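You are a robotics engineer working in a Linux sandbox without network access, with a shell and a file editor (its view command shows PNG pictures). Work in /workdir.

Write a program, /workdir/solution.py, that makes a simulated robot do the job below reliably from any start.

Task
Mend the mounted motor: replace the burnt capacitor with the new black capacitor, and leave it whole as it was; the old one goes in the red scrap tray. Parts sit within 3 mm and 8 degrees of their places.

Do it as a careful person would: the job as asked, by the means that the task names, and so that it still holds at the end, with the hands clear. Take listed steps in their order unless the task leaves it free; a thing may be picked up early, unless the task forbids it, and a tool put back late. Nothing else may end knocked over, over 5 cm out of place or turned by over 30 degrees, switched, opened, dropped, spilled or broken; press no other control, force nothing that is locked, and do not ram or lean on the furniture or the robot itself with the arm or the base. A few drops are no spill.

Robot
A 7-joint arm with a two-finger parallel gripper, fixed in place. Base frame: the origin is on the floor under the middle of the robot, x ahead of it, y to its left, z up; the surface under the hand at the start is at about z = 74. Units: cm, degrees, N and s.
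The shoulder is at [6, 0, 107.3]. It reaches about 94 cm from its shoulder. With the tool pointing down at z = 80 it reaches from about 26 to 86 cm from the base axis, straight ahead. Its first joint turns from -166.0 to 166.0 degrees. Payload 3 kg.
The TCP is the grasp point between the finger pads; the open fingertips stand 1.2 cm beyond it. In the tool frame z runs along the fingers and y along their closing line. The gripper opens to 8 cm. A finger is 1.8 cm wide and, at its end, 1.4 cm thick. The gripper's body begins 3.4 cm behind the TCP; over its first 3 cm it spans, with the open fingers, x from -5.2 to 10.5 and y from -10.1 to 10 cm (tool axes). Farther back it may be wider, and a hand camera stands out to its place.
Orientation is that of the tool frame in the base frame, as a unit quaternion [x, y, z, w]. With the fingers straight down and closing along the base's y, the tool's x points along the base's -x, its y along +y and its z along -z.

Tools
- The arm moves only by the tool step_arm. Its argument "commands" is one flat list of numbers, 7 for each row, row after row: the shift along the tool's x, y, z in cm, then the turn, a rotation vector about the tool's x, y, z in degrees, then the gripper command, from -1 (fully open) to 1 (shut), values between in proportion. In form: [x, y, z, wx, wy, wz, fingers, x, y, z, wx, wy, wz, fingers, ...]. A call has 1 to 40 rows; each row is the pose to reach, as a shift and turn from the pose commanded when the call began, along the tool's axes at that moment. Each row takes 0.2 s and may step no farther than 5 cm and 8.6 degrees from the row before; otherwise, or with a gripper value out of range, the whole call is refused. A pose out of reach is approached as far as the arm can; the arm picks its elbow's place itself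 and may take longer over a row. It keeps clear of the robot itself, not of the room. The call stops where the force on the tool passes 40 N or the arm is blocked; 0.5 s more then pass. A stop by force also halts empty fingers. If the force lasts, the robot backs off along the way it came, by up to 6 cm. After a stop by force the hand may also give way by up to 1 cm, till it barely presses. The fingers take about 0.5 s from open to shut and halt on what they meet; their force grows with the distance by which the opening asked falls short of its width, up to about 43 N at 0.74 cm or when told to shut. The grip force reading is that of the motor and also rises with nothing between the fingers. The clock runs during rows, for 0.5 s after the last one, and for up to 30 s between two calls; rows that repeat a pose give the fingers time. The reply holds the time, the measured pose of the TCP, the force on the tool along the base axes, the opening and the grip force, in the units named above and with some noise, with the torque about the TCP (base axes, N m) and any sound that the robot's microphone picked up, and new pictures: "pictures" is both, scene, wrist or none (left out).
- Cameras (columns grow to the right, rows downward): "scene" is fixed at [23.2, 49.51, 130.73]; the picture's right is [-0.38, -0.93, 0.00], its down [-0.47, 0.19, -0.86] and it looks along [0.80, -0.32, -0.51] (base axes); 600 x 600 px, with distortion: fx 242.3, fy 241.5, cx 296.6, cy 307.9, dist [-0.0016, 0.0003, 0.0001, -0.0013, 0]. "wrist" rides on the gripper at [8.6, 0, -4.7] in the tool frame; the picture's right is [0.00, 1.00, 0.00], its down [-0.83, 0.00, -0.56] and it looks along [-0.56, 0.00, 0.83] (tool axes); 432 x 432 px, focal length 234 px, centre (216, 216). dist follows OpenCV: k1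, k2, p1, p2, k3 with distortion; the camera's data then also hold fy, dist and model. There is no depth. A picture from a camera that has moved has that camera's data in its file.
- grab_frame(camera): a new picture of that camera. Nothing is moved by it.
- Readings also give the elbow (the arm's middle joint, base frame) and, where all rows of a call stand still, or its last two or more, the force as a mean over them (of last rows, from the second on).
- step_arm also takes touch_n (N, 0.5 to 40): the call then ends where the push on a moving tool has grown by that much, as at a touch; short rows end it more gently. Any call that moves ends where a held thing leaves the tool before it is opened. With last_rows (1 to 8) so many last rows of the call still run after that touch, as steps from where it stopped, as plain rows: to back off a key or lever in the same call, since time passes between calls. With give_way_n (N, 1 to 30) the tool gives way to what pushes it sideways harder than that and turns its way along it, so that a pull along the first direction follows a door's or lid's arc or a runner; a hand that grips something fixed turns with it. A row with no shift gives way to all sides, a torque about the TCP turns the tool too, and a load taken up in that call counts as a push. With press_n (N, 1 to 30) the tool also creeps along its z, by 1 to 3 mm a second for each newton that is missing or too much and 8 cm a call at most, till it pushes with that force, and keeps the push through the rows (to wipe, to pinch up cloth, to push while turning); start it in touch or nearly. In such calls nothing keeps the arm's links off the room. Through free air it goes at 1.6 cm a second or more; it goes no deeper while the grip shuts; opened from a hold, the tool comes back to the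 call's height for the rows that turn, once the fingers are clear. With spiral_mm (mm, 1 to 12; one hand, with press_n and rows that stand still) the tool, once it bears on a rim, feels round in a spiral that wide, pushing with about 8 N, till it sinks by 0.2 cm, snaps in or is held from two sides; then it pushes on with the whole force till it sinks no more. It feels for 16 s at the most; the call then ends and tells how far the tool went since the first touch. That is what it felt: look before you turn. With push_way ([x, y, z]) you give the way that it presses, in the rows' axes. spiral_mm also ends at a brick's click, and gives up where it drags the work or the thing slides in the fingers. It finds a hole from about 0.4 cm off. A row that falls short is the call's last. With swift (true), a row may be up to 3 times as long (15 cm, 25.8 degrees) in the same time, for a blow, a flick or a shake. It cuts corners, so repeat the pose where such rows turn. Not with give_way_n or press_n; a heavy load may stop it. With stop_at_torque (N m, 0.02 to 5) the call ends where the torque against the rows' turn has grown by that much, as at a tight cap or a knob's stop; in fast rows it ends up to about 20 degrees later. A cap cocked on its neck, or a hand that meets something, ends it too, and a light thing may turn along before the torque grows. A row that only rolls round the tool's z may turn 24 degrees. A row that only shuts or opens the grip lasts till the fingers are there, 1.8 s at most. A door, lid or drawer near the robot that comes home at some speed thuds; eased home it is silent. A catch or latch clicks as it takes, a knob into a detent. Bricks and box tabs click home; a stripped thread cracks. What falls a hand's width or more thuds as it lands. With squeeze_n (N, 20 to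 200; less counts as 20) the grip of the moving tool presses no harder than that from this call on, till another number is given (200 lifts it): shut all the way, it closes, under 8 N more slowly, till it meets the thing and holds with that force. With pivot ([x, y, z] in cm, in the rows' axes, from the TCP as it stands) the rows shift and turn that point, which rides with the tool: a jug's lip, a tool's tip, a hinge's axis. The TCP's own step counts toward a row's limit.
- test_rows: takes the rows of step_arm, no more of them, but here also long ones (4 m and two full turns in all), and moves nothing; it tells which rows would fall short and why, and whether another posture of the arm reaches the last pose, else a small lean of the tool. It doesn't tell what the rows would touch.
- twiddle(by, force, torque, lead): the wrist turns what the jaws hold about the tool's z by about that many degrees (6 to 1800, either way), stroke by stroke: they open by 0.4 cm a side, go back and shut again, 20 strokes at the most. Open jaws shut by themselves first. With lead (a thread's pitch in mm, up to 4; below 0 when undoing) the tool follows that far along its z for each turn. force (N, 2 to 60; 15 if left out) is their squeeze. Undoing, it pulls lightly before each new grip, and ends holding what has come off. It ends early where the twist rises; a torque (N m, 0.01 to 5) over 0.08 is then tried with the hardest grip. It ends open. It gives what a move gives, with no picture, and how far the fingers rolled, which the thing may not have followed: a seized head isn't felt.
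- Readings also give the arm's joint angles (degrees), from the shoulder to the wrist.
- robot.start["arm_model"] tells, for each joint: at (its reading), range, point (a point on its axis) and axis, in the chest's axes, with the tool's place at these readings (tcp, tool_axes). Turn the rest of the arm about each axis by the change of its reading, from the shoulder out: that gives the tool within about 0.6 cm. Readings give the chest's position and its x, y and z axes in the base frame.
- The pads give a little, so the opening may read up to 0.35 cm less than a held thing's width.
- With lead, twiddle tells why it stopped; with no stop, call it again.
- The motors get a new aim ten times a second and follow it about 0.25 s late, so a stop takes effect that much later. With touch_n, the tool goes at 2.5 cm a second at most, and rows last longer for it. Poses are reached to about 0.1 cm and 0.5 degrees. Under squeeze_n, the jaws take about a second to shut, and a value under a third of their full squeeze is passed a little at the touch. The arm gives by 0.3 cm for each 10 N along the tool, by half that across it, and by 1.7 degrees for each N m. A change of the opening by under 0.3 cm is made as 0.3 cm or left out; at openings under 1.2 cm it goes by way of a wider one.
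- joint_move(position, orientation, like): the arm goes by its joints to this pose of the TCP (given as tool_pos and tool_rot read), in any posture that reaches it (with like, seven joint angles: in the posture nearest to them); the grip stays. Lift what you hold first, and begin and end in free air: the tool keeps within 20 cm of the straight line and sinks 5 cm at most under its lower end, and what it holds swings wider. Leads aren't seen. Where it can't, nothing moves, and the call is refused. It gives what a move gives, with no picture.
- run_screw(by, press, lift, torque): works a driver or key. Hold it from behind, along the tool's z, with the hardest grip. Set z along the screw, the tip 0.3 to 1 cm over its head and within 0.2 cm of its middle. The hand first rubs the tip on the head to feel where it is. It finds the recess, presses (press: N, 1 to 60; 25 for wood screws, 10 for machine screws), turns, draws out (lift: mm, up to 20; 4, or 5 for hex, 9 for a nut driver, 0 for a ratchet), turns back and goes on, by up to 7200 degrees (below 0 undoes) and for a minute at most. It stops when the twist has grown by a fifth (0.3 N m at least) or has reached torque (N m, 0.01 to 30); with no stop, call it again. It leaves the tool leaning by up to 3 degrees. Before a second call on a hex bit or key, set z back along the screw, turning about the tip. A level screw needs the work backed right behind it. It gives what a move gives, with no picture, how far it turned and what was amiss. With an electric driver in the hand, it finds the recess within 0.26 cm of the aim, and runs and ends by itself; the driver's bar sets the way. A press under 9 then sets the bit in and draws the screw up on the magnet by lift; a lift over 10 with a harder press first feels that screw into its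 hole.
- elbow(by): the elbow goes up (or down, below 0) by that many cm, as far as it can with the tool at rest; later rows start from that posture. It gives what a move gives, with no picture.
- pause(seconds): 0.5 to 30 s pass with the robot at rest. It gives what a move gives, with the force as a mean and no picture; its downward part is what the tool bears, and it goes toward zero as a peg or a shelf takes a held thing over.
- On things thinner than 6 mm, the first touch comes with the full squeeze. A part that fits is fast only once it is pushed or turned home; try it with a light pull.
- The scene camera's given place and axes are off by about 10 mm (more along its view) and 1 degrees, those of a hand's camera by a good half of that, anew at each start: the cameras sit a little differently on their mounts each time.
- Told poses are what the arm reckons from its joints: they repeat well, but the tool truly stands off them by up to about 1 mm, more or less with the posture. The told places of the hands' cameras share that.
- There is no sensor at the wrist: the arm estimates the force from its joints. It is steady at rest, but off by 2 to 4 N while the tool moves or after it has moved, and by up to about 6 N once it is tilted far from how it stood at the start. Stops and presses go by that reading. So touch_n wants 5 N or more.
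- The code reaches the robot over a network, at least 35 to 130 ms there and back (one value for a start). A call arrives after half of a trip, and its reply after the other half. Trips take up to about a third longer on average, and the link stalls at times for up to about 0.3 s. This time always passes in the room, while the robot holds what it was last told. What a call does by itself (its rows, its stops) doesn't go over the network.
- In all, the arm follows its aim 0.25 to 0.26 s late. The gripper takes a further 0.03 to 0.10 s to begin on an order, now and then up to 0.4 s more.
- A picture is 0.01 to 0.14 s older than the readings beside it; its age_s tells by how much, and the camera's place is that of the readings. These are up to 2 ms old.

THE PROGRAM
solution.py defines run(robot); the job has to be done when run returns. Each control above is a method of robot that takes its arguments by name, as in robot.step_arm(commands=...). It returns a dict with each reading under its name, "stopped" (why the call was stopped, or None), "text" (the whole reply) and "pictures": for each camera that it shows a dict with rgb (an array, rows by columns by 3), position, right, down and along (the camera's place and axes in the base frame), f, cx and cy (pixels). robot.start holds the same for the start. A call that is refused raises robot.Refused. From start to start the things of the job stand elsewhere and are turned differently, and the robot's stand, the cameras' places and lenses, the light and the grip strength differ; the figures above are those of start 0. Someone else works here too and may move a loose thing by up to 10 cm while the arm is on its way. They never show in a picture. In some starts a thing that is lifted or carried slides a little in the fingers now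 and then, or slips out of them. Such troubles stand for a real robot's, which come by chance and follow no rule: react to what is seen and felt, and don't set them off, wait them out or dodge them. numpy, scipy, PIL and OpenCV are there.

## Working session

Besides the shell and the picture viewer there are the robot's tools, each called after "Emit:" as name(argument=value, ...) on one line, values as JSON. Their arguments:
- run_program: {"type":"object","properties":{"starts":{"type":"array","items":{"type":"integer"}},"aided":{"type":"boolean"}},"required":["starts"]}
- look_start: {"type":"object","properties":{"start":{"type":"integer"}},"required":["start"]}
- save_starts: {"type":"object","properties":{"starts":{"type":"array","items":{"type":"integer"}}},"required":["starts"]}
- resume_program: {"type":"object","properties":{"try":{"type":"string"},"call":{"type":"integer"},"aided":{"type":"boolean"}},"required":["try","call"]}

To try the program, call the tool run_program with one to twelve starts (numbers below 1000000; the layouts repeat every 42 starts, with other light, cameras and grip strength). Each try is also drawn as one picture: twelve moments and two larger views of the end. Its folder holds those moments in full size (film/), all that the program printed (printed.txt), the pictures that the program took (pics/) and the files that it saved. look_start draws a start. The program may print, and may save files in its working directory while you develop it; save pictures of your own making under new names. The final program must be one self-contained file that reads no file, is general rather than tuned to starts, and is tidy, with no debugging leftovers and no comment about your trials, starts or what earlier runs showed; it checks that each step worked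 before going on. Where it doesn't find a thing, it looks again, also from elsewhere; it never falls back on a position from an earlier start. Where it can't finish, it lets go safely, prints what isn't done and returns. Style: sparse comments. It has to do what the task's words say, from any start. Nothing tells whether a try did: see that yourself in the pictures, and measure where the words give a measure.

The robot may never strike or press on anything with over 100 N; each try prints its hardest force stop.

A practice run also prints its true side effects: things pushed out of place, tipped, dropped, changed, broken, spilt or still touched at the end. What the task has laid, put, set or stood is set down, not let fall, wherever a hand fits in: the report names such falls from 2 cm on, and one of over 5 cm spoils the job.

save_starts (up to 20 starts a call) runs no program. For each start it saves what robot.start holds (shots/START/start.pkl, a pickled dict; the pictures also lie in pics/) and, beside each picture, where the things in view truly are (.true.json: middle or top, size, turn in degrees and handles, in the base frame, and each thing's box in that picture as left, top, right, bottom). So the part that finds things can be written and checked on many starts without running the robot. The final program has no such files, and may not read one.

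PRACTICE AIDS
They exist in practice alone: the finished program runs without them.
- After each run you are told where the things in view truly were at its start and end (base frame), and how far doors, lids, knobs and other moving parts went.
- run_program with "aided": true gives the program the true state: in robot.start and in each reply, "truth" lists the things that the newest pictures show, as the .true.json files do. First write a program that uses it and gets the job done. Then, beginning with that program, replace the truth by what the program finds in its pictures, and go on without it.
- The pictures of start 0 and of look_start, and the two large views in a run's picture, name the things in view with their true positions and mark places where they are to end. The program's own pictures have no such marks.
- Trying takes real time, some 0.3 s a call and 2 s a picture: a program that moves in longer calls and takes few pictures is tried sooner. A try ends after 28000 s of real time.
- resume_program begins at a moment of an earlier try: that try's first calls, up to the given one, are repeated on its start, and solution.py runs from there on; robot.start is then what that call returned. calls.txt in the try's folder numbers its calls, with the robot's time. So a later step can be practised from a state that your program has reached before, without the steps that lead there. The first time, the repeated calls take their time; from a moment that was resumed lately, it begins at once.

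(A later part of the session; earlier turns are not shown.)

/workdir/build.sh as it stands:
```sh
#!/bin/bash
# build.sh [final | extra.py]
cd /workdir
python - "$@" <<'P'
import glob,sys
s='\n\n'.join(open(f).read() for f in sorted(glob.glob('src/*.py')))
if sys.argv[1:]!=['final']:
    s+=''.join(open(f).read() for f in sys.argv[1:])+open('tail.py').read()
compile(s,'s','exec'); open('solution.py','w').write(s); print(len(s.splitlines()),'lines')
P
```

```bash
cd /workdir && cat src/c_arm.py src/d_room.py src/e_plan.py
```

```text
class Setback(Exception):
    """A step went wrong and may be tried again."""


def wrist_angles(T):
    """Yaw, pitch and roll of the tool, the yaw unwrapped to the range of the last joint."""
    yaw, pitch, roll = angles(T @ DOWN)
    middle = bearing(T) + 45
    return np.array([middle + (yaw - middle + 180) % 360 - 180, pitch, roll])


def between(A, B, step, turn=7.5):
    """The poses on the way from A to B."""
    a, b = np.r_[A[:3, 3], wrist_angles(A)], np.r_[B[:3, 3], wrist_angles(B)]
    sweep = np.hypot(abs(b[3] - a[3]) + abs(b[5] - a[5]), b[4] - a[4])
    count = int(np.ceil(max(norm(b[:3] - a[:3]) / step, sweep / turn, 1)))
    return [hand(*(a + (b - a) * k / count)) for k in range(1, count + 1)]


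def row(start, T, fingers):
    step = inv(start) @ T
    return [*step[:3, 3], *Rotation.from_matrix(step[:3, :3]).as_rotvec(degrees=True), fingers]


class Arm:
    def __init__(self, robot):
        self.robot = robot
        self.fingers = -1.0
        self.held = None
        self.read(robot.start)

    def read(self, reply):
        self.reply = reply
        self.pose = pose(*reply["tool_pos"])
        self.pose[:3, :3] = Rotation.from_quat(reply["tool_rot"]).as_matrix()
        self.width = reply["gripper_width"]

    def send(self, rows, **options):
        try:
            self.read(self.robot.step_arm(commands=[float(v) for r in rows for v in r], **options))
        except self.robot.Refused as refusal:
            raise Setback(f"a move was refused ({refusal})")
        if self.held and ("left" in (self.reply["stopped"] or "") or self.width < self.held - 0.6):
            self.held = None
            raise Setback("the part slipped out of the fingers")
        return self.reply["stopped"]

    def follow(self, poses, **options):
        """Runs through the poses; returns why the arm stopped early, if it did."""
        while poses:
            count = 1
            while count < min(len(poses), 40) and gap(self.pose, poses[count])[1] < 165:
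                count += 1
            stopped = self.send([row(self.pose, T, self.fingers) for T in poses[:count]], **options)
            if stopped:
                return stopped
            poses = poses[count:]
        return None

    def move(self, *stations, step=4.0):
        poses = []
        for A, B in zip((self.pose,) + stations, stations):
            poses += between(A, B, step) + [B]
        stopped = self.follow(poses)
        if stopped or gap(self.pose, stations[-1])[0] > 1.0:
            raise Setback(f"the arm did not arrive: {stopped}")

    def settle(self, T):
        for _ in range(3):
            far, turn = gap(self.pose, T)
            if far < 0.06 and turn < 0.3:
                break
            self.follow(between(self.pose, T, 1.0) + [T])

    def feel(self, T, slack, step=0.4):
        """Moves slowly towards T until something is touched; tells whether it came within slack of T."""
        for _ in range(2):
            self.follow(between(self.pose, T, step, 2.0) + [T], touch_n=7)
            if gap(self.pose, T)[0] < slack:
                return True
        return False

    def press(self, force, rows, **options):
        """Pushes straight down; tells whether something snapped in."""
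        way = [float(v) for v in -self.pose[2, :3]]
        self.send([[0] * 6 + [self.fingers]] * rows, press_n=force, push_way=way, **options)
        return "snap" in str(self.reply.get("heard"))

    def open(self, width=8.0):
        self.held = None
        self.fingers = 1 - width / 4
        self.send([[0] * 6 + [self.fingers]] * 2)

    def shut(self, width):
        self.fingers = 1.0
        self.send([[0] * 6 + [1.0]] * 3)
        if abs(self.width - width + 0.1) > 0.4:
            raise Setback(f"the fingers closed to {self.width} cm instead of {width} cm")
        self.held = self.width

    def reaches(self, T):
        rows = [row(self.pose, station, self.fingers) for station in between(self.pose, T, 10, 30)]
        return "would fall short" not in self.robot.test_rows(commands=[float(v) for r in rows for v in r])

    def visit(self, T):
        """Moves straight to T if that is within reach, and tells whether it was."""
        within = self.reaches(T)
        if within:
            self.move(T)
        return within

    def raise_elbow(self):
        """Brings the elbow back over the arm if it has swung aside."""
        if abs(self.reply["joint angles"][2]) > 20:
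            self.read(self.robot.elbow(by=25))
def hand_points(*widths):
    """Points on the hand, in the tool's frame: fingers, body, side box, camera stalk, wrist and camera."""
    tool = np.eye(4)
    extents = [([-2.3, -10.1, -5], [2.3, 10.1, -3.35], 0.8), ([-2.8, -10.4, -14], [2.8, 10.4, -5], 1.5),
               ([-5.3, -2.2, -10], [-2.8, 2.2, -4.3], 1.0), ([2.8, -0.7, -11], [9, 0.7, -6.5], 1.4), ([-5, -5, -26], [5, 5, -12], 2.5)]
    pieces = [(piece, 0.5) for width in widths for piece in finger_boxes(tool, width)]
    pieces += [(box(tool, low, high), spacing) for low, high, spacing in extents] + [(box(LENS, [-1.7, -1.7, -4], [1.7, 1.7, 0]), 1.0)]
    return np.float32(np.concatenate([apply(T, shell(half, spacing)) for (T, half), spacing in pieces]))


def disc(radius):
    return cv2.getStructuringElement(cv2.MORPH_ELLIPSE, (2 * round(radius / CELL) + 1,) * 2)


def depth(mask):
    return cv2.distanceTransform(np.uint8(mask), cv2.DIST_L2, 3) * CELL


class Room:
    """The table about the bench as a map of heights: known things by their boxes, all else by where no wood shows."""

    def __init__(self, bench):
        self.corner, self.count = bench[:2, 3] - 50, round(100 / CELL)
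        axis = (np.arange(self.count) + 0.5) * CELL
        self.cells = grid(self.corner[0] + axis, self.corner[1] + axis, [TABLE_Z]).reshape(self.count, self.count, 3)
        self.bare = np.zeros((self.count, self.count), np.uint8)
        ahead = apply(inv(bench), self.cells)[..., 0]
        self.front, self.back, self.solid = ahead < -20, ahead > 12, np.zeros(ahead.shape, bool)

    def note(self, view):
        wood = cv2.morphologyEx(view.wood, cv2.MORPH_OPEN, np.ones((5, 5)))
        wood[view.nearness(finger_boxes(view.tool, view.width), 0.7) > 0] = 0
        steep = norm(self.cells - view.camera[:3, 3], axis=2) < 2.2 * (view.camera[2, 3] - TABLE_Z)
        self.bare |= (lookup(wood, view.project(self.cells)) > 0.5) & steep & ~self.solid

    def index(self, points):
        return tuple(np.moveaxis(np.clip((points[..., :2] - self.corner) / CELL, 0, self.count - 1).astype(int), -1, 0))

    def tops(self, boxes, margin):
        """The heights of the boxes above the table, widened by a margin."""
        height = np.zeros(self.bare.shape, np.float32)
        for T, half in boxes:
            window = tuple(slice(k.min(), k.max() + 1) for k in self.index(apply(T, shell(half, 99))))
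            share = free_share(T[:3, 3] + [0, 0, 1e4], self.cells[window], [(T, half)])
            height[window] = np.maximum(height[window], (1 - share) * 1e4)
        return cv2.dilate(height + 0.15 * (height > 0), disc(margin))

    def clutter(self, boxes):
        """How deep each cell lies within what is neither bare table nor one of the boxes."""
        clear = self.bare | (self.tops(boxes, 1.0) > 0)
        _, patches, sizes, _ = cv2.connectedComponentsWithStats(cv2.dilate(clear, disc(0.4)))
        table = (clear > 0) & (sizes[patches, cv2.CC_STAT_AREA] * CELL ** 2 > 100)
        return depth(cv2.morphologyEx(np.uint8(~table & ~self.front), cv2.MORPH_OPEN, disc(0.15)))

    def heights(self, boxes, margin, ignored=()):
        """The heights with the clutter, which is taken to be the higher the wider it is."""
        clutter = self.clutter([*boxes, *ignored])
        height = np.minimum(0.3 * (clutter > 0) + 2.1 * clutter, 28)
        return np.maximum(cv2.dilate(np.float32(height), disc(margin)), self.tops(boxes, margin))

    def wide(self, boxes):
        """The clutter that is much wider than a part."""
        return depth(self.clutter(boxes) < 4.5) < 4.5

    def screen(self, boxes, views):
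        """Blanks the wide clutter out of the views."""
        wide = self.wide(boxes)
        for view in views:
            pixels = grid(*map(np.arange, view.light.shape))[:, ::-1]
            rays = np.c_[(pixels - view.centre) / view.focal, np.ones(len(pixels))] @ view.camera[:3, :3].T
            ends = view.camera[:3, 3] + rays * (view.camera[2, 3] - TABLE_Z) / np.maximum(-rays[:, 2:], 0.01)
            view.blank = wide[self.index(ends)].reshape(view.light.shape)

    def spare(self, heights, places, points):
        """For each pose of a stack, how far the points could sink before they touch."""
        spare = [np.zeros(0)]
        for k in range(0, len(places), 500):
            moved = apply(np.float32(places[k:k + 500]), points)
            spare.append((moved[..., 2] - heights[self.index(moved)]).min(1) - TABLE_Z)
        return np.concatenate(spare)

    def vacant(self, heights, spots, radius):
        """Which spots have bare table all round them."""
        free = (heights == 0) & (~self.front | (cv2.morphologyEx(self.bare, cv2.MORPH_CLOSE, disc(0.3)) > 0))
        return depth(free)[self.index(spots)] > radius

    def route(self, heights, A, B, points, lowest):
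        """Stations from A to B: up, across at the lowest clear height, perhaps with a bend, and down."""
        way = B[:2, 3] - A[:2, 3]
        aside = np.array([way[1], -way[0]]) / max(norm(way), 8)
        routes = []
        for bend in (0, 4, -4, 8, -8, 13, -13):
            middle = hand(*(A[:2, 3] + B[:2, 3]) / 2 + bend * aside, (A[2, 3] + B[2, 3]) / 2, *(wrist_angles(A) + wrist_angles(B)) / 2)
            path = np.array([A] + between(A, middle, 0.7, 3) + between(middle, B, 0.7, 3))
            height = max(lowest, (path[:, 2, 3] - self.spare(heights, path, points)).max() + 0.5)
            stations = [raised(T, max(height - T[2, 3], 0)) for T in ([A, middle, B] if bend else [A, B])]
            routes.append((height + 0.2 * abs(bend), stations))
        return min(routes, key=lambda route: route[0])[1]
BLOCK = pose(-3, -12.5, 2.6)


def make_grasps(part):
    """Ways to hold a part: the tool's poses in its frame, the widths between the pads, and the costs."""
    ways = [(pose(), 1, 0), (pose(yaw=90), 0, 6)] + [(pose(roll=90), 2, 15)] * bool(part.pins)
    turns = poses(grid([0], [0], [0], [0, 180], [0], [0]))[:, None] @ poses(grid([0], [0], [0], [0], range(0, 360, 2), [0])) @ DOWN
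    grasps, widths, costs = [], [], []
    for turn, across, cost in ways:
        turned = pose(z=-part.pins / 2 * (across == 2)) @ turn @ turns.reshape(-1, 4, 4)
        for shares in grid(*[[0, 0.4, -0.4, 0.62, -0.62]] * 2):
            shares = np.insert(shares, across, 0)
            off = norm(shares + 0.45 * turned[:, :3, 2], axis=1)
            for back in (0, 0.45, 0.95):
                tools = pose(*shares * part.half) @ turned @ pose(z=-back)
                bite = (part.half - abs(apply(tools, [[0, 0, 1.2]])[:, 0])).min(1)
                fine = (off < 0.6) & ((back == 0) | ((bite > 0.55) & (np.arange(len(off)) % 3 == 0)))
                grasps.append(tools[fine])
                costs.append(cost + 8 * off[fine] ** 2 + 18 * back)
                widths.append(np.full(fine.sum(), 2 * part.half[across] + part.pins * (across == 2)))
    return [np.concatenate(column) for column in (grasps, widths, costs)]


def strain(tools, most_lean):
    """The cost of each pose of the tool to the wrist; infinite beyond its range."""
    lean = np.degrees(np.arccos(np.clip(-tools[:, 2, 2], -1, 1)))
    yaw = (np.degrees(np.arctan2(-tools[:, 1, 0], -tools[:, 0, 0])) - bearing(tools) + 135) % 360 - 135
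    fine = (lean <= most_lean) & (yaw > -100) & (yaw < 190) & ((lean < 31) | (abs(yaw) < 80))
    return np.where(fine, 0.08 * lean + 0.03 * np.maximum(abs(yaw) - 45, 0), np.inf)


def looking(spot, distance, yaw, pitch):
    """The tool's pose that has a spot in the middle of the picture."""
    return hand(*spot, yaw, pitch) @ pose(*-LENS[:3, 3] - distance * LENS[:3, 2])


def lean_of(T):
    return np.degrees(np.arccos(min(abs(T[2, 2]), 1)))


def levelled(part, T):
    """The pose in which a part comes to rest when it is let go almost level."""
    axis = abs(T[2, :3]).argmax()
    level = T.copy()
    level[:3, :3] = Rotation.from_rotvec(np.cross(T[:3, axis] * np.sign(T[2, axis]), [0, 0, 1])).as_matrix() @ T[:3, :3]
    return raised(level, part.bottom(T) - part.bottom(level))


def from_line(points, start, end):
    share = np.clip((points - start) @ (end - start) / norm(end - start) ** 2, 0, 1)
    return norm(points - start - share[:, None] * (end - start), axis=1)


class Goal:
    """Poses in which a part may be left on a level floor; spots, yaws, pitches and spins each come with a cost."""

    def __init__(self, kind, part, frame, floor, spots, yaws, pitches, spins):
        choices = [np.reshape(choice, (-1, columns)) for choice, columns in zip((spots, yaws, pitches, spins), (3, 2, 2, 2))]
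        picks = grid(*[np.arange(len(choice)) for choice in choices])
        spot, yaw, pitch, spin = (choice[pick] for choice, pick in zip(choices, picks.T))
        self.kind, self.most_lean = kind, 14 if kind == "seat" else 60
        self.costs = np.float64(spot[:, -1] + yaw[:, -1] + pitch[:, -1] + spin[:, -1])
        self.places = np.tile(frame, (len(picks), 1, 1))
        if len(picks):
            zero = np.zeros(len(picks))
            self.places = frame @ poses(np.c_[spot[:, :2], zero, yaw[:, 0], pitch[:, 0], zero])
            self.places = self.places @ poses(np.c_[zero, zero, zero, spin[:, 0], zero, zero])
            self.places[:, 2, 3] += floor - part.bottom(self.places)


def priced(values, best=0.0, rate=0.0):
    return [[value, rate * abs(value - best)] for value in values]


class Planner:
    """Chooses how to take a part and where to leave it."""

    def __init__(self, arm, room, bench, tray, part, others):
        self.arm, self.room, self.bench, self.tray, self.part = arm, room, bench, tray, part
        shadow = [] if part.pose is None else [(T, half + 0.6) for T, half in part.boxes(part.pose).values()]
        self.maps = [room.heights(others, margin, shadow) for margin in (0.7, 0.25)]
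        self.refused = []

    def spots(self, spots, costs, count):
        """The cheapest spots of the bench's frame that are free, with their costs."""
        radius = norm(self.part.half[1:]) + 0.75
        costs = np.where(self.room.vacant(self.maps[1], apply(self.bench, spots), radius), costs, np.inf)
        best = np.argsort(costs)[:min(count, np.count_nonzero(costs < np.inf))]
        return np.c_[spots[best, :2], costs[best]]

    def parking(self):
        """Near the socket, but out of the way of the hand at the block and of the way to the tray."""
        spots = grid(np.arange(-20, 7, 1.5), np.arange(-21, 20, 1.5), [0])
        tray = apply(inv(self.bench), self.tray[:3, 3]) * [1, 1, 0]
        by_block = (spots[:, 1] < 2.5) & (spots[:, 0] > -21)
        return self.spots(spots, norm(spots - [-4, 0, 0], axis=1) + 15 * by_block + 8 * (from_line(spots, np.zeros(3), tray) < 5.5), 25)

    def staging(self):
        """Where the hand has room to take the part at a slant."""
        spots = grid(np.arange(-19, -8, 2.0), np.arange(-24, 20, 3.0), [0])
        tools = self.bench @ poses(np.c_[spots, 0 * spots]) @ hand(0.6, 0, 2.0, 0, 52)
        costs = self.crowding(tools, hand_points(8)) + 0.25 * abs(norm(tools[:, :2, 3] - SHOULDER, axis=1) - 45)
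        return self.spots(spots, costs + 0.1 * norm(tools[:, :2, 3] - self.arm.pose[:2, 3], axis=1), 4)

    def goals(self, aim):
        """The aim, and after it the poses from which the aim may be easier to reach."""
        part, bench = self.part, self.bench
        level, either, all_round = priced([0]), priced([0, 180]), priced(range(0, 360, 30))
        if aim == "seat":
            yield Goal("seat", part, bench, part.bottom(bench @ pose(z=part.seat)), [0, 0, 0], level, level, priced([0, 180], 0, 0.01))
        if aim == "tray":
            pitches = priced([20, 24, 28, 36, 45, 60, 75, 90, 105], 90, 0.15) + [[180, 10]]
            yield Goal("tray", part, self.tray, TABLE_Z + 0.4, [0, 0, 0], all_round, pitches, priced([0, 90, 180, 270]))
        elif aim and part.pins:
            yield Goal("block", part, bench, part.bottom(bench @ BLOCK), [*BLOCK[:2, 3], 0], priced([0, 6, -6], 0, 1),
                       priced([0, 2, -2, 4, -4, 7, -7], 0, 0.7), either)
        elif aim:
            yield Goal("park", part, bench, TABLE_Z, self.parking(), priced(range(-90, 91, 30), 0, 0.05),
                       priced([0, 10, -10], 0, 0.5), priced([0, 90, 180, 270]))
        spots, square = self.staging(), priced([0, 25, -25], 0, 0.15)
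        flat = priced(range(60, 121, 10), 90, 0.25)
        yield Goal("table", part, bench, TABLE_Z, spots, square, flat, either)
        yield Goal("table", part, bench, TABLE_Z, spots[:2], all_round, flat + [[45, 12], [12, 20]] * bool(part.pins), either)
        yield Goal("table", part, bench, TABLE_Z, spots, square, priced([90, 180]), priced([0, 90, 180, 270]))

    def crowding(self, tools, points, extra=0):
        """The cost of how near the hand comes to things; infinite where it would touch."""
        wide, narrow = (np.maximum(heights, extra) for heights in self.maps)
        cost = np.full(len(tools), np.inf)
        rest = np.flatnonzero(self.room.spare(narrow, tools, points[::11]) > 0.04)
        for heights, surcharge in ((narrow, 5), (wide, 0)):
            spare = self.room.spare(heights, tools[rest], points)
            rest, spare = rest[spare > 0.04], spare[spare > 0.04]
            cost[rest] = np.minimum(cost[rest], surcharge + 10 * np.maximum(0.4 - spare, 0))
        return cost

    def reaches(self, T):
        if any(far < 3 and turn < 12 for far, turn in (gap(T, other) for other in self.refused)):
            return False
        if not self.arm.reaches(T):
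            self.refused.append(T)
            return False
        return True

    def picks(self, most_lean):
        """The clear ways to take the part where it is: tool poses, grasps, widths, openings and costs."""
        part, found = self.part, []
        grasps, widths, costs = make_grasps(part)
        own = self.room.tops(part.boxes(part.pose).values(), 0.25)
        for skew, play, surcharge in ((0, 1.8, 0), (0, 1.1, 4), (12, 2.2, 12), (-12, 2.2, 12)):
            tools = part.pose @ grasps @ pose(roll=skew)
            cost = costs + surcharge + strain(tools, most_lean)
            if skew:
                cost[abs(tools[:, 2, 1]) > abs((part.pose @ grasps)[:, 2, 1]) - 0.15] = np.inf
            for width in np.unique(widths):
                some = (widths == width) & (cost < np.inf)
                cost[some] += self.crowding(tools[some], hand_points(min(width + play, 8)), own)
            found.append([column[cost < np.inf] for column in (tools, grasps, widths, np.minimum(widths + play, 8), cost)])
        return [np.concatenate(column) for column in zip(*found)]

    def pairs(self, goal, tools, grasps, widths, costs):
        """Yields a grasp's number and a place for the part that go together, the cheapest first."""
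        upright = np.float32(-goal.places[:, 2, :3]) @ np.float32(grasps[:, :3, 2].T)
        places, ways = np.nonzero(upright > np.cos(np.radians(goal.most_lean)))
        cheapest = np.argsort(costs[ways] + goal.costs[places] - 8 * upright[places, ways])[:150000]
        places, ways = places[cheapest], ways[cheapest]
        ends = goal.places[places] @ grasps[ways]
        turn = norm(ends[:, :3, 1] - tools[ways, :3, 1], axis=1)
        total = costs[ways] + goal.costs[places] + strain(ends, goal.most_lean) + 3 * turn
        order = np.argsort(total)[:np.count_nonzero(total < np.inf)]
        for batch in np.split(order, range(3000, len(order), 3000)):
            for width in np.unique(widths[ways[batch]]):
                some = batch[widths[ways[batch]] == width]
                total[some] += self.crowding(ends[some], hand_points(width, width + RELEASE))
            for k in batch[np.argsort(total[batch])]:
                if total[k] < np.inf:
                    yield ways[k], goal.places[places[k]]

    def choose_pick(self, aim, most_lean):
        """The tool's pose, the grasp, the width and the opening for the first goal that can be served."""
        tools, grasps, widths, openings, costs = self.picks(most_lean)
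        for goal in self.goals(aim):
            for way, place in self.pairs(goal, tools, grasps, widths, costs):
                if self.reaches(tools[way]) and self.reaches(place @ grasps[way]):
                    return tools[way], grasps[way], widths[way], openings[way]
        raise Setback(f"there is no way to take the {self.part.name}")

    def choose_place(self, aim, grasp, width):
        for goal in self.goals(aim):
            for _, place in self.pairs(goal, self.arm.pose[None], grasp[None], np.array([width]), np.zeros(1)):
                if self.reaches(place @ grasp):
                    return goal.kind, place
        raise Setback(f"there is no place to put the {self.part.name} down")
```

```bash
cd /workdir && cat tail.py sl.sh tmp/x_cover.py
```

```text
# ---- development only ----
import pickle, time, traceback
_LOG=open('log.txt','w'); _VIEWS=[]; _TR={}; _S=dict(job=None,n=0)
_print=print
def dbg(*a):
    j=_S['job']; _LOG.write(f"{j.arm.reply['t']:6.1f} "+' '.join(map(str,a))+'\n'); _LOG.flush()
def print(*a): _print(*a); dbg('PRINT',*a)
def _p(T):
    j=_S['job']
    if T is None: return 'None'
    if j.bench is not None: T=inv(j.bench)@T
    return '(%.2f %.2f %.2f|%.1f %.1f %.1f)'%(*T[:3,3],*angles(T))
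def _pp(T):
    j=_S['job']
    if T is None: return 'None'
    T=inv(j.bench)@T
    return '(%.2f %.2f %.2f|yaw %.1f tilt %.1f roll %.1f)'%(*T[:3,3],np.degrees(np.arctan2(-T[0,1],T[1,1])),np.degrees(np.arccos(np.clip(T[2,2],-1,1))),np.degrees(np.arcsin(T[2,1])))
_N={'new capacitor':'new black capacitor','burnt capacitor':'burnt capacitor','cover':'grey capacitor cover','tray':'scrap tray'}
def _err(part,T):
    t=_TR.get(_N[part.name])
    if T is None or t is None or t['_n']!=len(_VIEWS)-1 and t['_n']<len(_VIEWS)-3: return ''
    c=apply(T,[0,0,-part.pins/2]); d=inv(_S['job'].bench)[:3,:3]@(c-t.get('centre',t.get('top')))
    return 'ERR %.2f %.2f %.2f tilt %.1f'%(*d,np.degrees(np.arccos(np.clip(T[2,2],-1,1)))-t.get('tilt',0))
def _wrap(owner,name,after):
    f=getattr(owner,name) if not isinstance(owner,dict) else owner[name]
    def g(*a,**k):
        t0=time.process_time(); r=f(*a,**k); after(r,time.process_time()-t0,*a,**k); return r
    if isinstance(owner,dict): owner[name]=g
    else: setattr(owner,name,g)
def _view(self):
    o=self.robot.grab_frame(camera='wrist')
    for t in o.get('truth',[]): _TR[t['name']]=dict(t,_n=len(_VIEWS))
    view=View(o['pictures']['wrist'],self.arm.width,self.mount)
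    if self.room and not self.arm.held: self.room.note(view)
    _VIEWS.append(dict(name=sys._getframe(1).f_code.co_name,pic=o['pictures']['wrist'],w=self.arm.width,t=self.arm.reply['t'],truth={k:v for k,v in _TR.items() if k in _N.values()},poses={p.name:p.pose for p in self.parts},grasp=self.grasp if self.arm.held else None))
    return view
import sys
Job.view=_view
_G=globals()
_wrap(_G,'find_plate',lambda r,t,v: dbg('plate %.2f'%r[0],_p(r[1]),'v',len(_VIEWS)-1))
_wrap(_G,'calibrate',lambda r,t,*a: dbg('calib',_p(r[0]),_p(r[1]),r[2],[ (k,v['centre'],v['yaw']) for k,v in _TR.items() if 'cover' in k]))
_wrap(_G,'search',lambda r,t,part,*a: dbg('search',part.name,'%.2f'%r[0],_pp(r[1]),_err(part,r[1]),'v',len(_VIEWS)-1,'cpu %.1f'%t))
_wrap(_G,'track',lambda r,t,e,*a: dbg('  track',e[0].part.name,'%.2f'%r[0],_pp(r[1]),'d %.2f %.1f'%gap(r[1],a[0]),_err(e[0].part,r[1]),'v',len(_VIEWS)-1))
_wrap(Planner,'choose_pick',lambda r,t,s,aim,*a: dbg('PICK',s.part.name,aim,'hand',_p(r[0]@DOWN),'off',np.round(r[1][:3,3],2),'w',r[2],r[3],'refused',len(s.refused),'cpu %.1f'%t))
_wrap(Planner,'choose_place',lambda r,t,s,aim,g,w: dbg('PLACE',s.part.name,r[0],_pp(r[1]),'hand',_p(r[1]@g@DOWN),'cpu %.1f'%t))
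def _st(a): return _p(a.pose@DOWN),a.reply['ft_force'],(a.reply['stopped'] or '')[15:75],a.reply.get('heard') or ''
_wrap(Arm,'feel',lambda r,t,a,T,*x: dbg('  feel',r,'left %.2f'%gap(a.pose,T)[0],*_st(a)))
_wrap(Arm,'press',lambda r,t,a,*x,**k: dbg('  press',x,k,r,*_st(a)))
_wrap(Arm,'shut',lambda r,t,a,w: dbg('  shut',a.width,a.reply['joint angles']))
_wrap(Job,'travel',lambda r,t,j,T: j.arm.held and dbg('  carried',_p(j.arm.pose@DOWN),'bottom %.1f'%(j.load.bottom(j.arm.pose@inv(j.grasp))-TABLE_Z)))
def _sent(r,t,a,rows,**k):
    if r and 'touch_n' not in k and 'press_n' not in k: dbg('  STOP',r[:150],*_st(a))
    elif a.reply.get('heard') and 'press_n' not in k: dbg('  heard',a.reply['heard'])
_wrap(Arm,'send',_sent)
_init=Job.__init__
def _i(self,robot): _init(self,robot); _S['job']=self
Job.__init__=_i
_run=run
def run(robot):
    try: _run(robot)
    except Exception: dbg('CRASH',traceback.format_exc()); raise
    finally:
        j=_S['job']; dbg('END cpu %.0f'%time.process_time())
        pickle.dump(dict(B=j.bench,mount=j.mount,log=_VIEWS,bare=j.room and np.packbits(j.room.bare)),open('log.pkl','wb'))
#!/bin/bash
# short log: only the notable lines
for d in "$@"; do echo "== $d"; grep -E "calib|search|PICK|PLACE|PRINT|STOP|press|CRASH|END|feel False|Error|line " runs/$d/log.txt | sed -E 's/ cpu [0-9.]+$//; s/ refused 0//; s/: it sank and bears again.*the c//; s/capacitor/c/g' | cut -c1-${W:-150}; done


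def run(robot):
    job = Job(robot); job.survey(); arm=job.arm
    k=int(round(robot.start['tool_pos'][0]*100))%4
    job.take(job.cover,'park')
    pitch,roll,yaw=[(52,0,0),(-38,0,30),(0,38,0),(0,-38,40)][k]
    print('variant',k)
    T=job.bench@hand(-13,-7,6,yaw,pitch,roll)
    T=raised(T,TABLE_Z+(2.5 if roll else 1)-job.cover.bottom(T@inv(job.grasp)))
    job.travel(T); arm.move(T,step=1); arm.open(); job.withdraw()
    job.cover.pose=None
    try: job.bring(job.cover,'seat')
    except Setback as e: print(e)
```

```bash
cd /workdir && sed -i '/calibrate.info = /d' src/b2_bench.py && ./build.sh final
```

```text
1283 lines
```

Emit:
run_program(starts=[22])

```text
start 22: the program ran to its end; ended at 363 s after 287 calls; force stops 0; side effects: none; picture: runs/022_start22/film.png
truly, at the start (base frame, cm): new black capacitor middle [41.2, 58.0, 75.0], turned 26.0 degrees; grey capacitor cover middle [33.0, 59.9, 77.2], turned -45.0 degrees; scrap tray top [23.1, 75.9, 74.4], turned -45.0 degrees
truly, at the end (base frame, cm): grey capacitor cover middle [33.0, 59.9, 77.2], turned -45.0 degrees; burnt capacitor middle [22.1, 74.9, 75.4], turned -45.0 degrees; scrap tray top [23.1, 75.9, 74.4], turned -45.0 degrees; red scrap tray middle [23.1, 75.9, 75.5], turned -45.0 degrees; green plug middle [45.4, 38.5, 74.6], turned 135.0 degrees; green lead middle [53.8, 46.8, 74.3]; leaflet middle [48.9, 85.3, 87.3], turned -39.0 degrees; brown plug middle [48.4, 35.5, 74.6], turned 135.0 degrees; brown lead middle [56.8, 43.9, 74.3]; green plug middle [62.2, 55.3, 74.6], turned 135.0 degrees; yellow plug middle [51.3, 32.5, 74.6], turned 135.0 degrees; brown plug middle [65.2, 52.3, 74.6], turned 135.0 degrees; yellow lead middle [59.8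, 40.9, 74.3]; yellow plug middle [68.2, 49.4, 74.6], turned 135.0 degrees; blue plug middle [54.3, 29.6, 74.6], turned 135.0 degrees; blue lead middle [62.8, 37.9, 74.3]
Trying again: the new capacitor is not where it was.
The motor is mended and the burnt capacitor is in the tray.
```

```bash
cd /workdir && ls runs | tail -3 && ./build.sh
```

```text
021_start4
021_start5
022_start22
1349 lines
```

View /workdir/runs/022_start22/film.png

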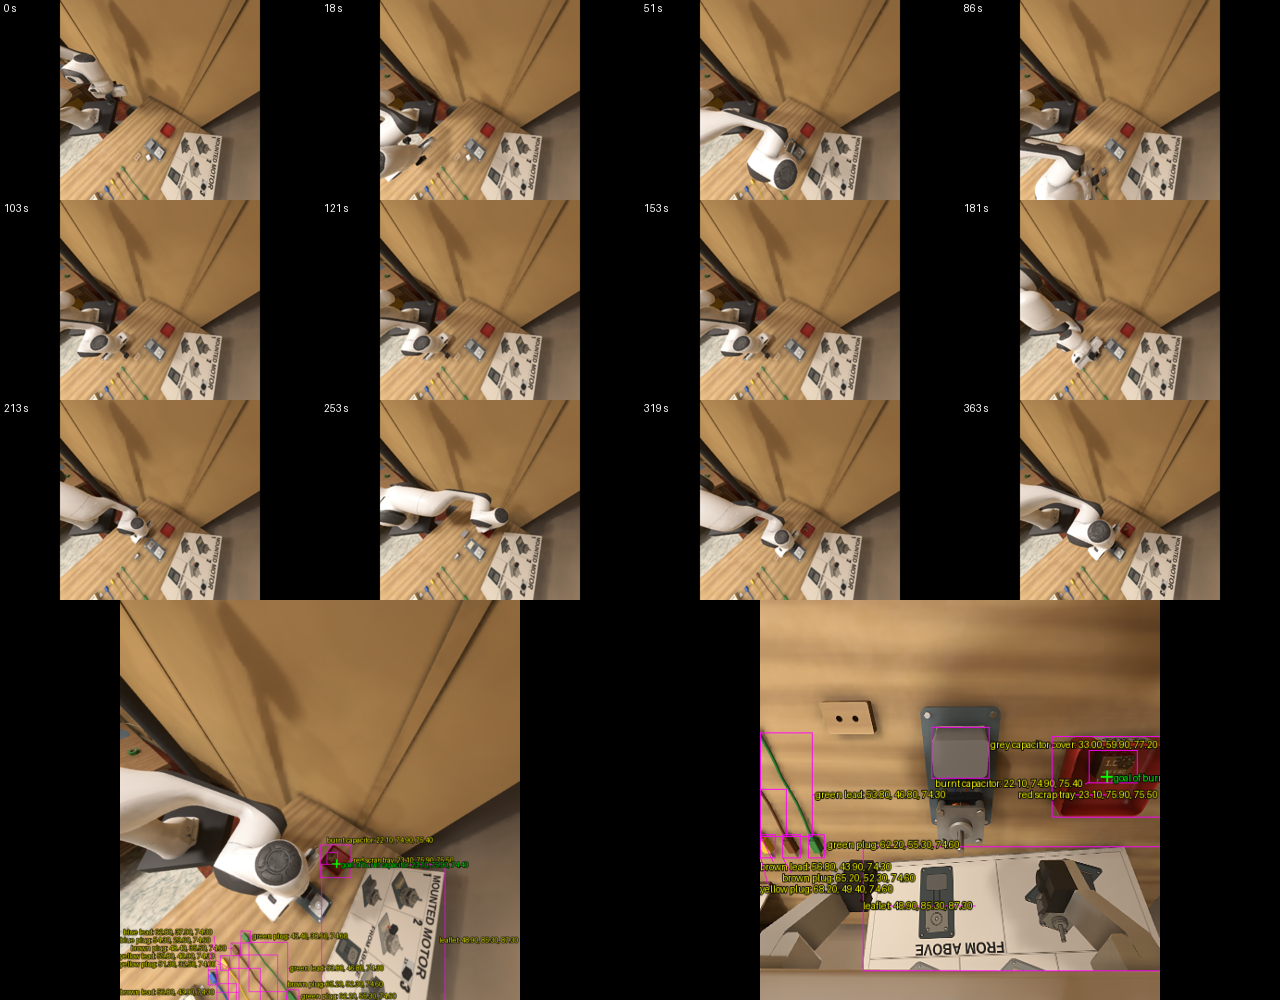

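Emit:
run_program(starts=[1,3,5,9,12,15,16,18], aided=true)

```text
start 1: the program ran to its end; ended at 391 s after 256 calls; force stops 0; side effects: none; picture: runs/023_start1/film.png
truly, at the start (base frame, cm): new black capacitor middle [70.0, 9.3, 75.0], turned 58.0 degrees; grey capacitor cover middle [60.7, 29.0, 77.2], turned -90.0 degrees; scrap tray top [47.6, 38.1, 74.4], turned -69.0 degrees; red scrap tray middle [47.6, 38.1, 75.5], turned -69.0 degrees; green plug middle [54.3, 5.1, 74.6], turned 90.0 degrees; brown plug middle [54.3, 0.9, 74.6], turned 90.0 degrees; yellow plug middle [54.3, -3.3, 74.6], turned 90.0 degrees; green lead middle [66.2, 5.1, 74.3]
truly, at the end (base frame, cm): grey capacitor cover middle [60.7, 29.0, 77.2], turned -90.0 degrees; burnt capacitor middle [48.4, 38.0, 75.4], turned -100.0 degrees; scrap tray top [47.6, 38.2, 74.4], turned -69.0 degrees; red scrap tray middle [47.6, 38.2, 75.5], turned -69.0 degrees; leaflet middle [86.1, 38.2, 87.3], turned -87.0 degrees; green plug middle [54.3, 5.1, 74.6], turned 90.0 degrees; green lead middle [66.2, 5.1, 74.3]; brown plug middle [54.3, 0.9, 74.6], turned 90.0 degrees; brown lead middle [66.2, 0.9, 74.3]; green plug middle [78.1, 5.1, 74.6], turned 90.0 degrees; yellow plug middle [54.3, -3.3, 74.6], turned 90.0 degrees; brown plug middle [78.1, 0.9, 74.6], turned 90.0 degrees; yellow lead middle [66.2, -3.4, 74.3]; yellow plug middle [78.1, -3.3, 74.6], turned 90.0 degrees; blue plug middle [54.3, -7.5, 74.6], turned 90.0 degrees; blue lead middle [66.2, -7.6, 74.3]
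Trying again: the part slipped out of the fingers.
Trying again: the new capacitor is not where it was.
Trying again: the part slipped out of the fingers.
Trying again: the new capacitor met something on its way down.
The motor is mended and the burnt capacitor is in the tray.

start 3: the program ran to its end; ended at 381 s after 251 calls; force stops 0; side effects: none; picture: runs/023_start3/film.png
truly, at the start (base frame, cm): new black capacitor middle [49.8, 36.3, 75.0], turned 166.0 degrees; grey capacitor cover middle [60.7, 39.0, 77.2], turned -90.0 degrees; scrap tray top [61.4, 51.6, 74.4], turned -67.0 degrees; green plug middle [54.3, 15.1, 74.6], turned 90.0 degrees; brown plug middle [54.3, 10.9, 74.6], turned 90.0 degrees; yellow plug middle [54.3, 6.7, 74.6], turned 90.0 degrees; green lead middle [66.2, 15.1, 74.3]; blue plug middle [54.3, 2.5, 74.6], turned 90.0 degrees; brown lead middle [66.2, 10.9, 74.3]; red scrap tray middle [61.4, 51.6, 75.5], turned -67.0 degrees; yellow lead middle [66.2, 6.6, 74.3]
truly, at the end (base frame, cm): grey capacitor cover middle [60.7, 39.0, 77.2], turned -90.0 degrees; burnt capacitor middle [59.9, 52.0, 75.4], turned -96.0 degrees; scrap tray top [61.4, 51.6, 74.4], turned -67.0 degrees; red scrap tray middle [61.4, 51.6, 75.5], turned -67.0 degrees; leaflet middle [86.5, 40.4, 87.3], turned -71.0 degrees; green plug middle [54.3, 15.1, 74.6], turned 90.0 degrees; green lead middle [66.2, 15.1, 74.3]; brown plug middle [54.3, 10.9, 74.6], turned 90.0 degrees; brown lead middle [66.2, 10.9, 74.3]; green plug middle [78.1, 15.1, 74.6], turned 90.0 degrees; yellow plug middle [54.3, 6.7, 74.6], turned 90.0 degrees; brown plug middle [78.1, 10.9, 74.6], turned 90.0 degrees; yellow lead middle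 [66.2, 6.6, 74.3]; yellow plug middle [78.1, 6.7, 74.6], turned 90.0 degrees; blue plug middle [54.3, 2.5, 74.6], turned 90.0 degrees; blue lead middle [66.2, 2.5, 74.3]
The motor is mended and the burnt capacitor is in the tray.

start 5: the program ran to its end; ended at 297 s after 245 calls; force stops 0; side effects: none; picture: runs/023_start5/film.png
truly, at the start (base frame, cm): new black capacitor middle [41.9, 33.9, 75.0], turned -81.0 degrees; grey capacitor cover middle [60.7, 34.0, 77.2], turned -90.0 degrees; scrap tray top [64.4, 51.0, 74.4], turned -89.0 degrees; yellow plug middle [54.3, 1.7, 74.6], turned 90.0 degrees; blue plug middle [54.3, -2.5, 74.6], turned 90.0 degrees; brown plug middle [54.3, 5.9, 74.6], turned 90.0 degrees; green plug middle [54.3, 10.1, 74.6], turned 90.0 degrees; yellow lead middle [66.2, 1.6, 74.3]; blue lead middle [66.2, -2.6, 74.3]; brown lead middle [66.2, 5.9, 74.3]; green lead middle [66.2, 10.1, 74.3]
truly, at the end (base frame, cm): grey capacitor cover middle [60.7, 34.0, 77.2], turned -90.0 degrees; burnt capacitor middle [63.2, 51.1, 75.4], turned -90.0 degrees; scrap tray top [64.5, 51.1, 74.4], turned -89.0 degrees; red scrap tray middle [64.5, 51.1, 75.5], turned -89.0 degrees; leaflet middle [86.8, 40.6, 87.3], turned -80.0 degrees; green plug middle [54.3, 10.1, 74.6], turned 90.0 degrees; green lead middle [66.2, 10.1, 74.3]; brown plug middle [54.3, 5.9, 74.6], turned 90.0 degrees; brown lead middle [66.2, 5.9, 74.3]; green plug middle [78.1, 10.1, 74.6], turned 90.0 degrees; yellow plug middle [54.3, 1.7, 74.6], turned 90.0 degrees; brown plug middle [78.1, 5.9, 74.6], turned 90.0 degrees; yellow lead middle [66.2, 1.6, 74.3]; yellow plug middle [78.1, 1.7, 74.6], turned 90.0 degrees;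 blue plug middle [54.3, -2.5, 74.6], turned 90.0 degrees; blue lead middle [66.2, -2.6, 74.3]
The motor is mended and the burnt capacitor is in the tray.

start 9: the program ran to its end; ended at 247 s after 181 calls; force stops 0; side effects: none; picture: runs/023_start9/film.png
truly, at the start (base frame, cm): new black capacitor middle [71.4, 13.2, 75.0], turned 160.0 degrees; grey capacitor cover middle [65.7, 24.0, 77.2], turned -90.0 degrees; scrap tray top [49.6, 32.6, 74.4], turned -175.0 degrees
truly, at the end (base frame, cm): grey capacitor cover middle [65.7, 24.0, 77.2], turned -90.0 degrees; burnt capacitor middle [50.6, 32.7, 75.4], turned -85.0 degrees; scrap tray top [49.6, 32.6, 74.4], turned -175.0 degrees; red scrap tray middle [49.6, 32.6, 75.5], turned -175.0 degrees; green plug middle [59.3, 0.1, 74.6], turned 90.0 degrees; green lead middle [71.2, 0.1, 74.3]; leaflet middle [97.3, 33.5, 87.3], turned -89.0 degrees; brown plug middle [59.3, -4.1, 74.6], turned 90.0 degrees; brown lead middle [71.2, -4.1, 74.3]; green plug middle [83.1, 0.1, 74.6], turned 90.0 degrees; yellow plug middle [59.3, -8.3, 74.6], turned 90.0 degrees; brown plug middle [83.1, -4.1, 74.6], turned 90.0 degrees; yellow lead middle [71.2, -8.4, 74.3]; yellow plug middle [83.1, -8.3, 74.6], turned 90.0 degrees; blue plug middle [59.3, -12.5, 74.6], turned 90.0 degrees; blue lead middle [71.2, -12.5, 74.3]
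The motor is mended and the burnt capacitor is in the tray.

start 12: the program ran to its end; ended at 417 s after 263 calls; force stops 0; side effects: none; picture: runs/023_start12/film.png
truly, at the start (base frame, cm): new black capacitor middle [50.6, 11.5, 75.0], turned -127.0 degrees; grey capacitor cover middle [60.7, 29.0, 77.2], turned -90.0 degrees; scrap tray top [64.8, 43.4, 74.4], turned -93.0 degrees
truly, at the end (base frame, cm): grey capacitor cover middle [60.7, 29.0, 77.2], turned -90.0 degrees; burnt capacitor middle [64.2, 43.5, 75.4], turned -91.0 degrees; scrap tray top [64.8, 43.5, 74.4], turned -93.0 degrees; red scrap tray middle [64.8, 43.5, 75.5], turned -93.0 degrees; green plug middle [54.3, 5.1, 74.6], turned 90.0 degrees; green lead middle [66.2, 5.1, 74.3]; leaflet middle [88.6, 42.4, 87.3], turned -79.0 degrees; brown plug middle [54.3, 0.9, 74.6], turned 90.0 degrees; brown lead middle [66.2, 0.9, 74.3]; green plug middle [78.1, 5.1, 74.6], turned 90.0 degrees; yellow plug middle [54.3, -3.3, 74.6], turned 90.0 degrees; brown plug middle [78.1, 0.9, 74.6], turned 90.0 degrees; yellow lead middle [66.2, -3.4, 74.3]; yellow plug middle [78.1, -3.3, 74.6], turned 90.0 degrees; blue plug middle [54.3, -7.5, 74.6], turned 90.0 degrees; blue lead middle [66.2, -7.6, 74.3]
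Trying again: the part slipped out of the fingers.
The motor is mended and the burnt capacitor is in the tray.

start 15: the program ran to its end; ended at 305 s after 233 calls; force stops 0; side effects: none; picture: runs/023_start15/film.png
truly, at the start (base frame, cm): new black capacitor middle [53.8, 26.4, 75.0], turned -14.0 degrees; grey capacitor cover middle [65.7, 29.0, 77.2], turned -90.0 degrees; scrap tray top [61.5, 44.7, 74.4], turned -69.0 degrees
truly, at the end (base frame, cm): grey capacitor cover middle [65.7, 29.0, 77.2], turned -90.0 degrees; burnt capacitor middle [62.4, 44.5, 75.4], turned -99.0 degrees; scrap tray top [61.5, 44.7, 74.4], turned -69.0 degrees; red scrap tray middle [61.5, 44.7, 75.5], turned -69.0 degrees; leaflet middle [90.4, 41.6, 87.3], turned -79.0 degrees; green lead middle [71.2, 5.1, 74.3]; brown lead middle [71.2, 0.9, 74.3]; green plug middle [83.1, 5.1, 74.6], turned 90.0 degrees; brown plug middle [83.1, 0.9, 74.6], turned 90.0 degrees; yellow plug middle [83.1, -3.3, 74.6], turned 90.0 degrees
The motor is mended and the burnt capacitor is in the tray.

start 16: the program ran to its end; ended at 479 s after 273 calls; force stops 0; side effects: none; picture: runs/023_start16/film.png
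truly, at the start (base frame, cm): new black capacitor middle [52.8, 20.0, 75.0], turned -133.0 degrees; grey capacitor cover middle [65.7, 29.0, 77.2], turned -90.0 degrees; scrap tray top [68.6, 42.2, 74.4], turned -121.0 degrees; blue plug middle [59.3, -7.5, 74.6], turned 90.0 degrees; yellow plug middle [59.3, -3.3, 74.6], turned 90.0 degrees; brown plug middle [59.3, 0.9, 74.6], turned 90.0 degrees; green plug middle [59.3, 5.1, 74.6], turned 90.0 degrees
truly, at the end (base frame, cm): grey capacitor cover middle [65.7, 29.0, 77.2], turned -90.0 degrees; burnt capacitor middle [67.5, 42.4, 75.4], turned -90.0 degrees; scrap tray top [68.6, 42.2, 74.4], turned -121.0 degrees; red scrap tray middle [68.6, 42.2, 75.5], turned -121.0 degrees; green plug middle [59.3, 5.1, 74.6], turned 90.0 degrees; green lead middle [71.2, 5.1, 74.3]; leaflet middle [94.7, 44.4, 87.3], turned -96.0 degrees; brown plug middle [59.3, 0.9, 74.6], turned 90.0 degrees; brown lead middle [71.2, 0.9, 74.3]; green plug middle [83.1, 5.1, 74.6], turned 90.0 degrees; yellow plug middle [59.3, -3.3, 74.6], turned 90.0 degrees; brown plug middle [83.1, 0.9, 74.6], turned 90.0 degrees; yellow lead middle [71.2, -3.4, 74.3]; yellow plug middle [83.1, -3.3, 74.6], turned 90.0 degrees; blue plug middle [59.3, -7.5, 74.6], turned 90.0 degrees; blue lead middle [71.2, -7.5, 74.3]
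The motor is mended and the burnt capacitor is in the tray.

start 18: the program ran to its end; ended at 301 s after 213 calls; force stops 0; side effects: none; picture: runs/023_start18/film.png
truly, at the start (base frame, cm): new black capacitor middle [72.2, 20.3, 75.0], turned 105.0 degrees; grey capacitor cover middle [60.7, 34.0, 77.2], turned -90.0 degrees; scrap tray top [58.5, 46.4, 74.4], turned -82.0 degrees; green plug middle [54.3, 10.1, 74.6], turned 90.0 degrees; brown plug middle [54.3, 5.9, 74.6], turned 90.0 degrees; yellow plug middle [54.3, 1.7, 74.6], turned 90.0 degrees; green lead middle [66.2, 10.1, 74.3]; blue plug middle [54.3, -2.5, 74.6], turned 90.0 degrees; red scrap tray middle [58.5, 46.4, 75.5], turned -82.0 degrees; brown lead middle [66.2, 5.9, 74.3]
truly, at the end (base frame, cm): grey capacitor cover middle [60.7, 34.0, 77.2], turned -90.0 degrees; burnt capacitor middle [59.2, 46.4, 75.4], turned -82.0 degrees; scrap tray top [58.5, 46.4, 74.4], turned -82.0 degrees; red scrap tray middle [58.5, 46.4, 75.5], turned -82.0 degrees; leaflet middle [88.6, 42.7, 87.3], turned -88.0 degrees; green plug middle [54.3, 10.1, 74.6], turned 90.0 degrees; green lead middle [66.2, 10.1, 74.3]; brown plug middle [54.3, 5.9, 74.6], turned 90.0 degrees; brown lead middle [66.2, 5.9, 74.3]; green plug middle [78.1, 10.1, 74.6], turned 90.0 degrees; yellow plug middle [54.3, 1.7, 74.6], turned 90.0 degrees; brown plug middle [78.1, 5.9, 74.6], turned 90.0 degrees; yellow lead middle [66.2, 1.6, 74.3]; yellow plug middle [78.1, 1.7, 74.6], turned 90.0 degrees; blue plug middle [54.3, -2.5, 74.6], turned 90.0 degrees
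Trying again: the part slipped out of the fingers.
The motor is mended and the burnt capacitor is in the tray.
```

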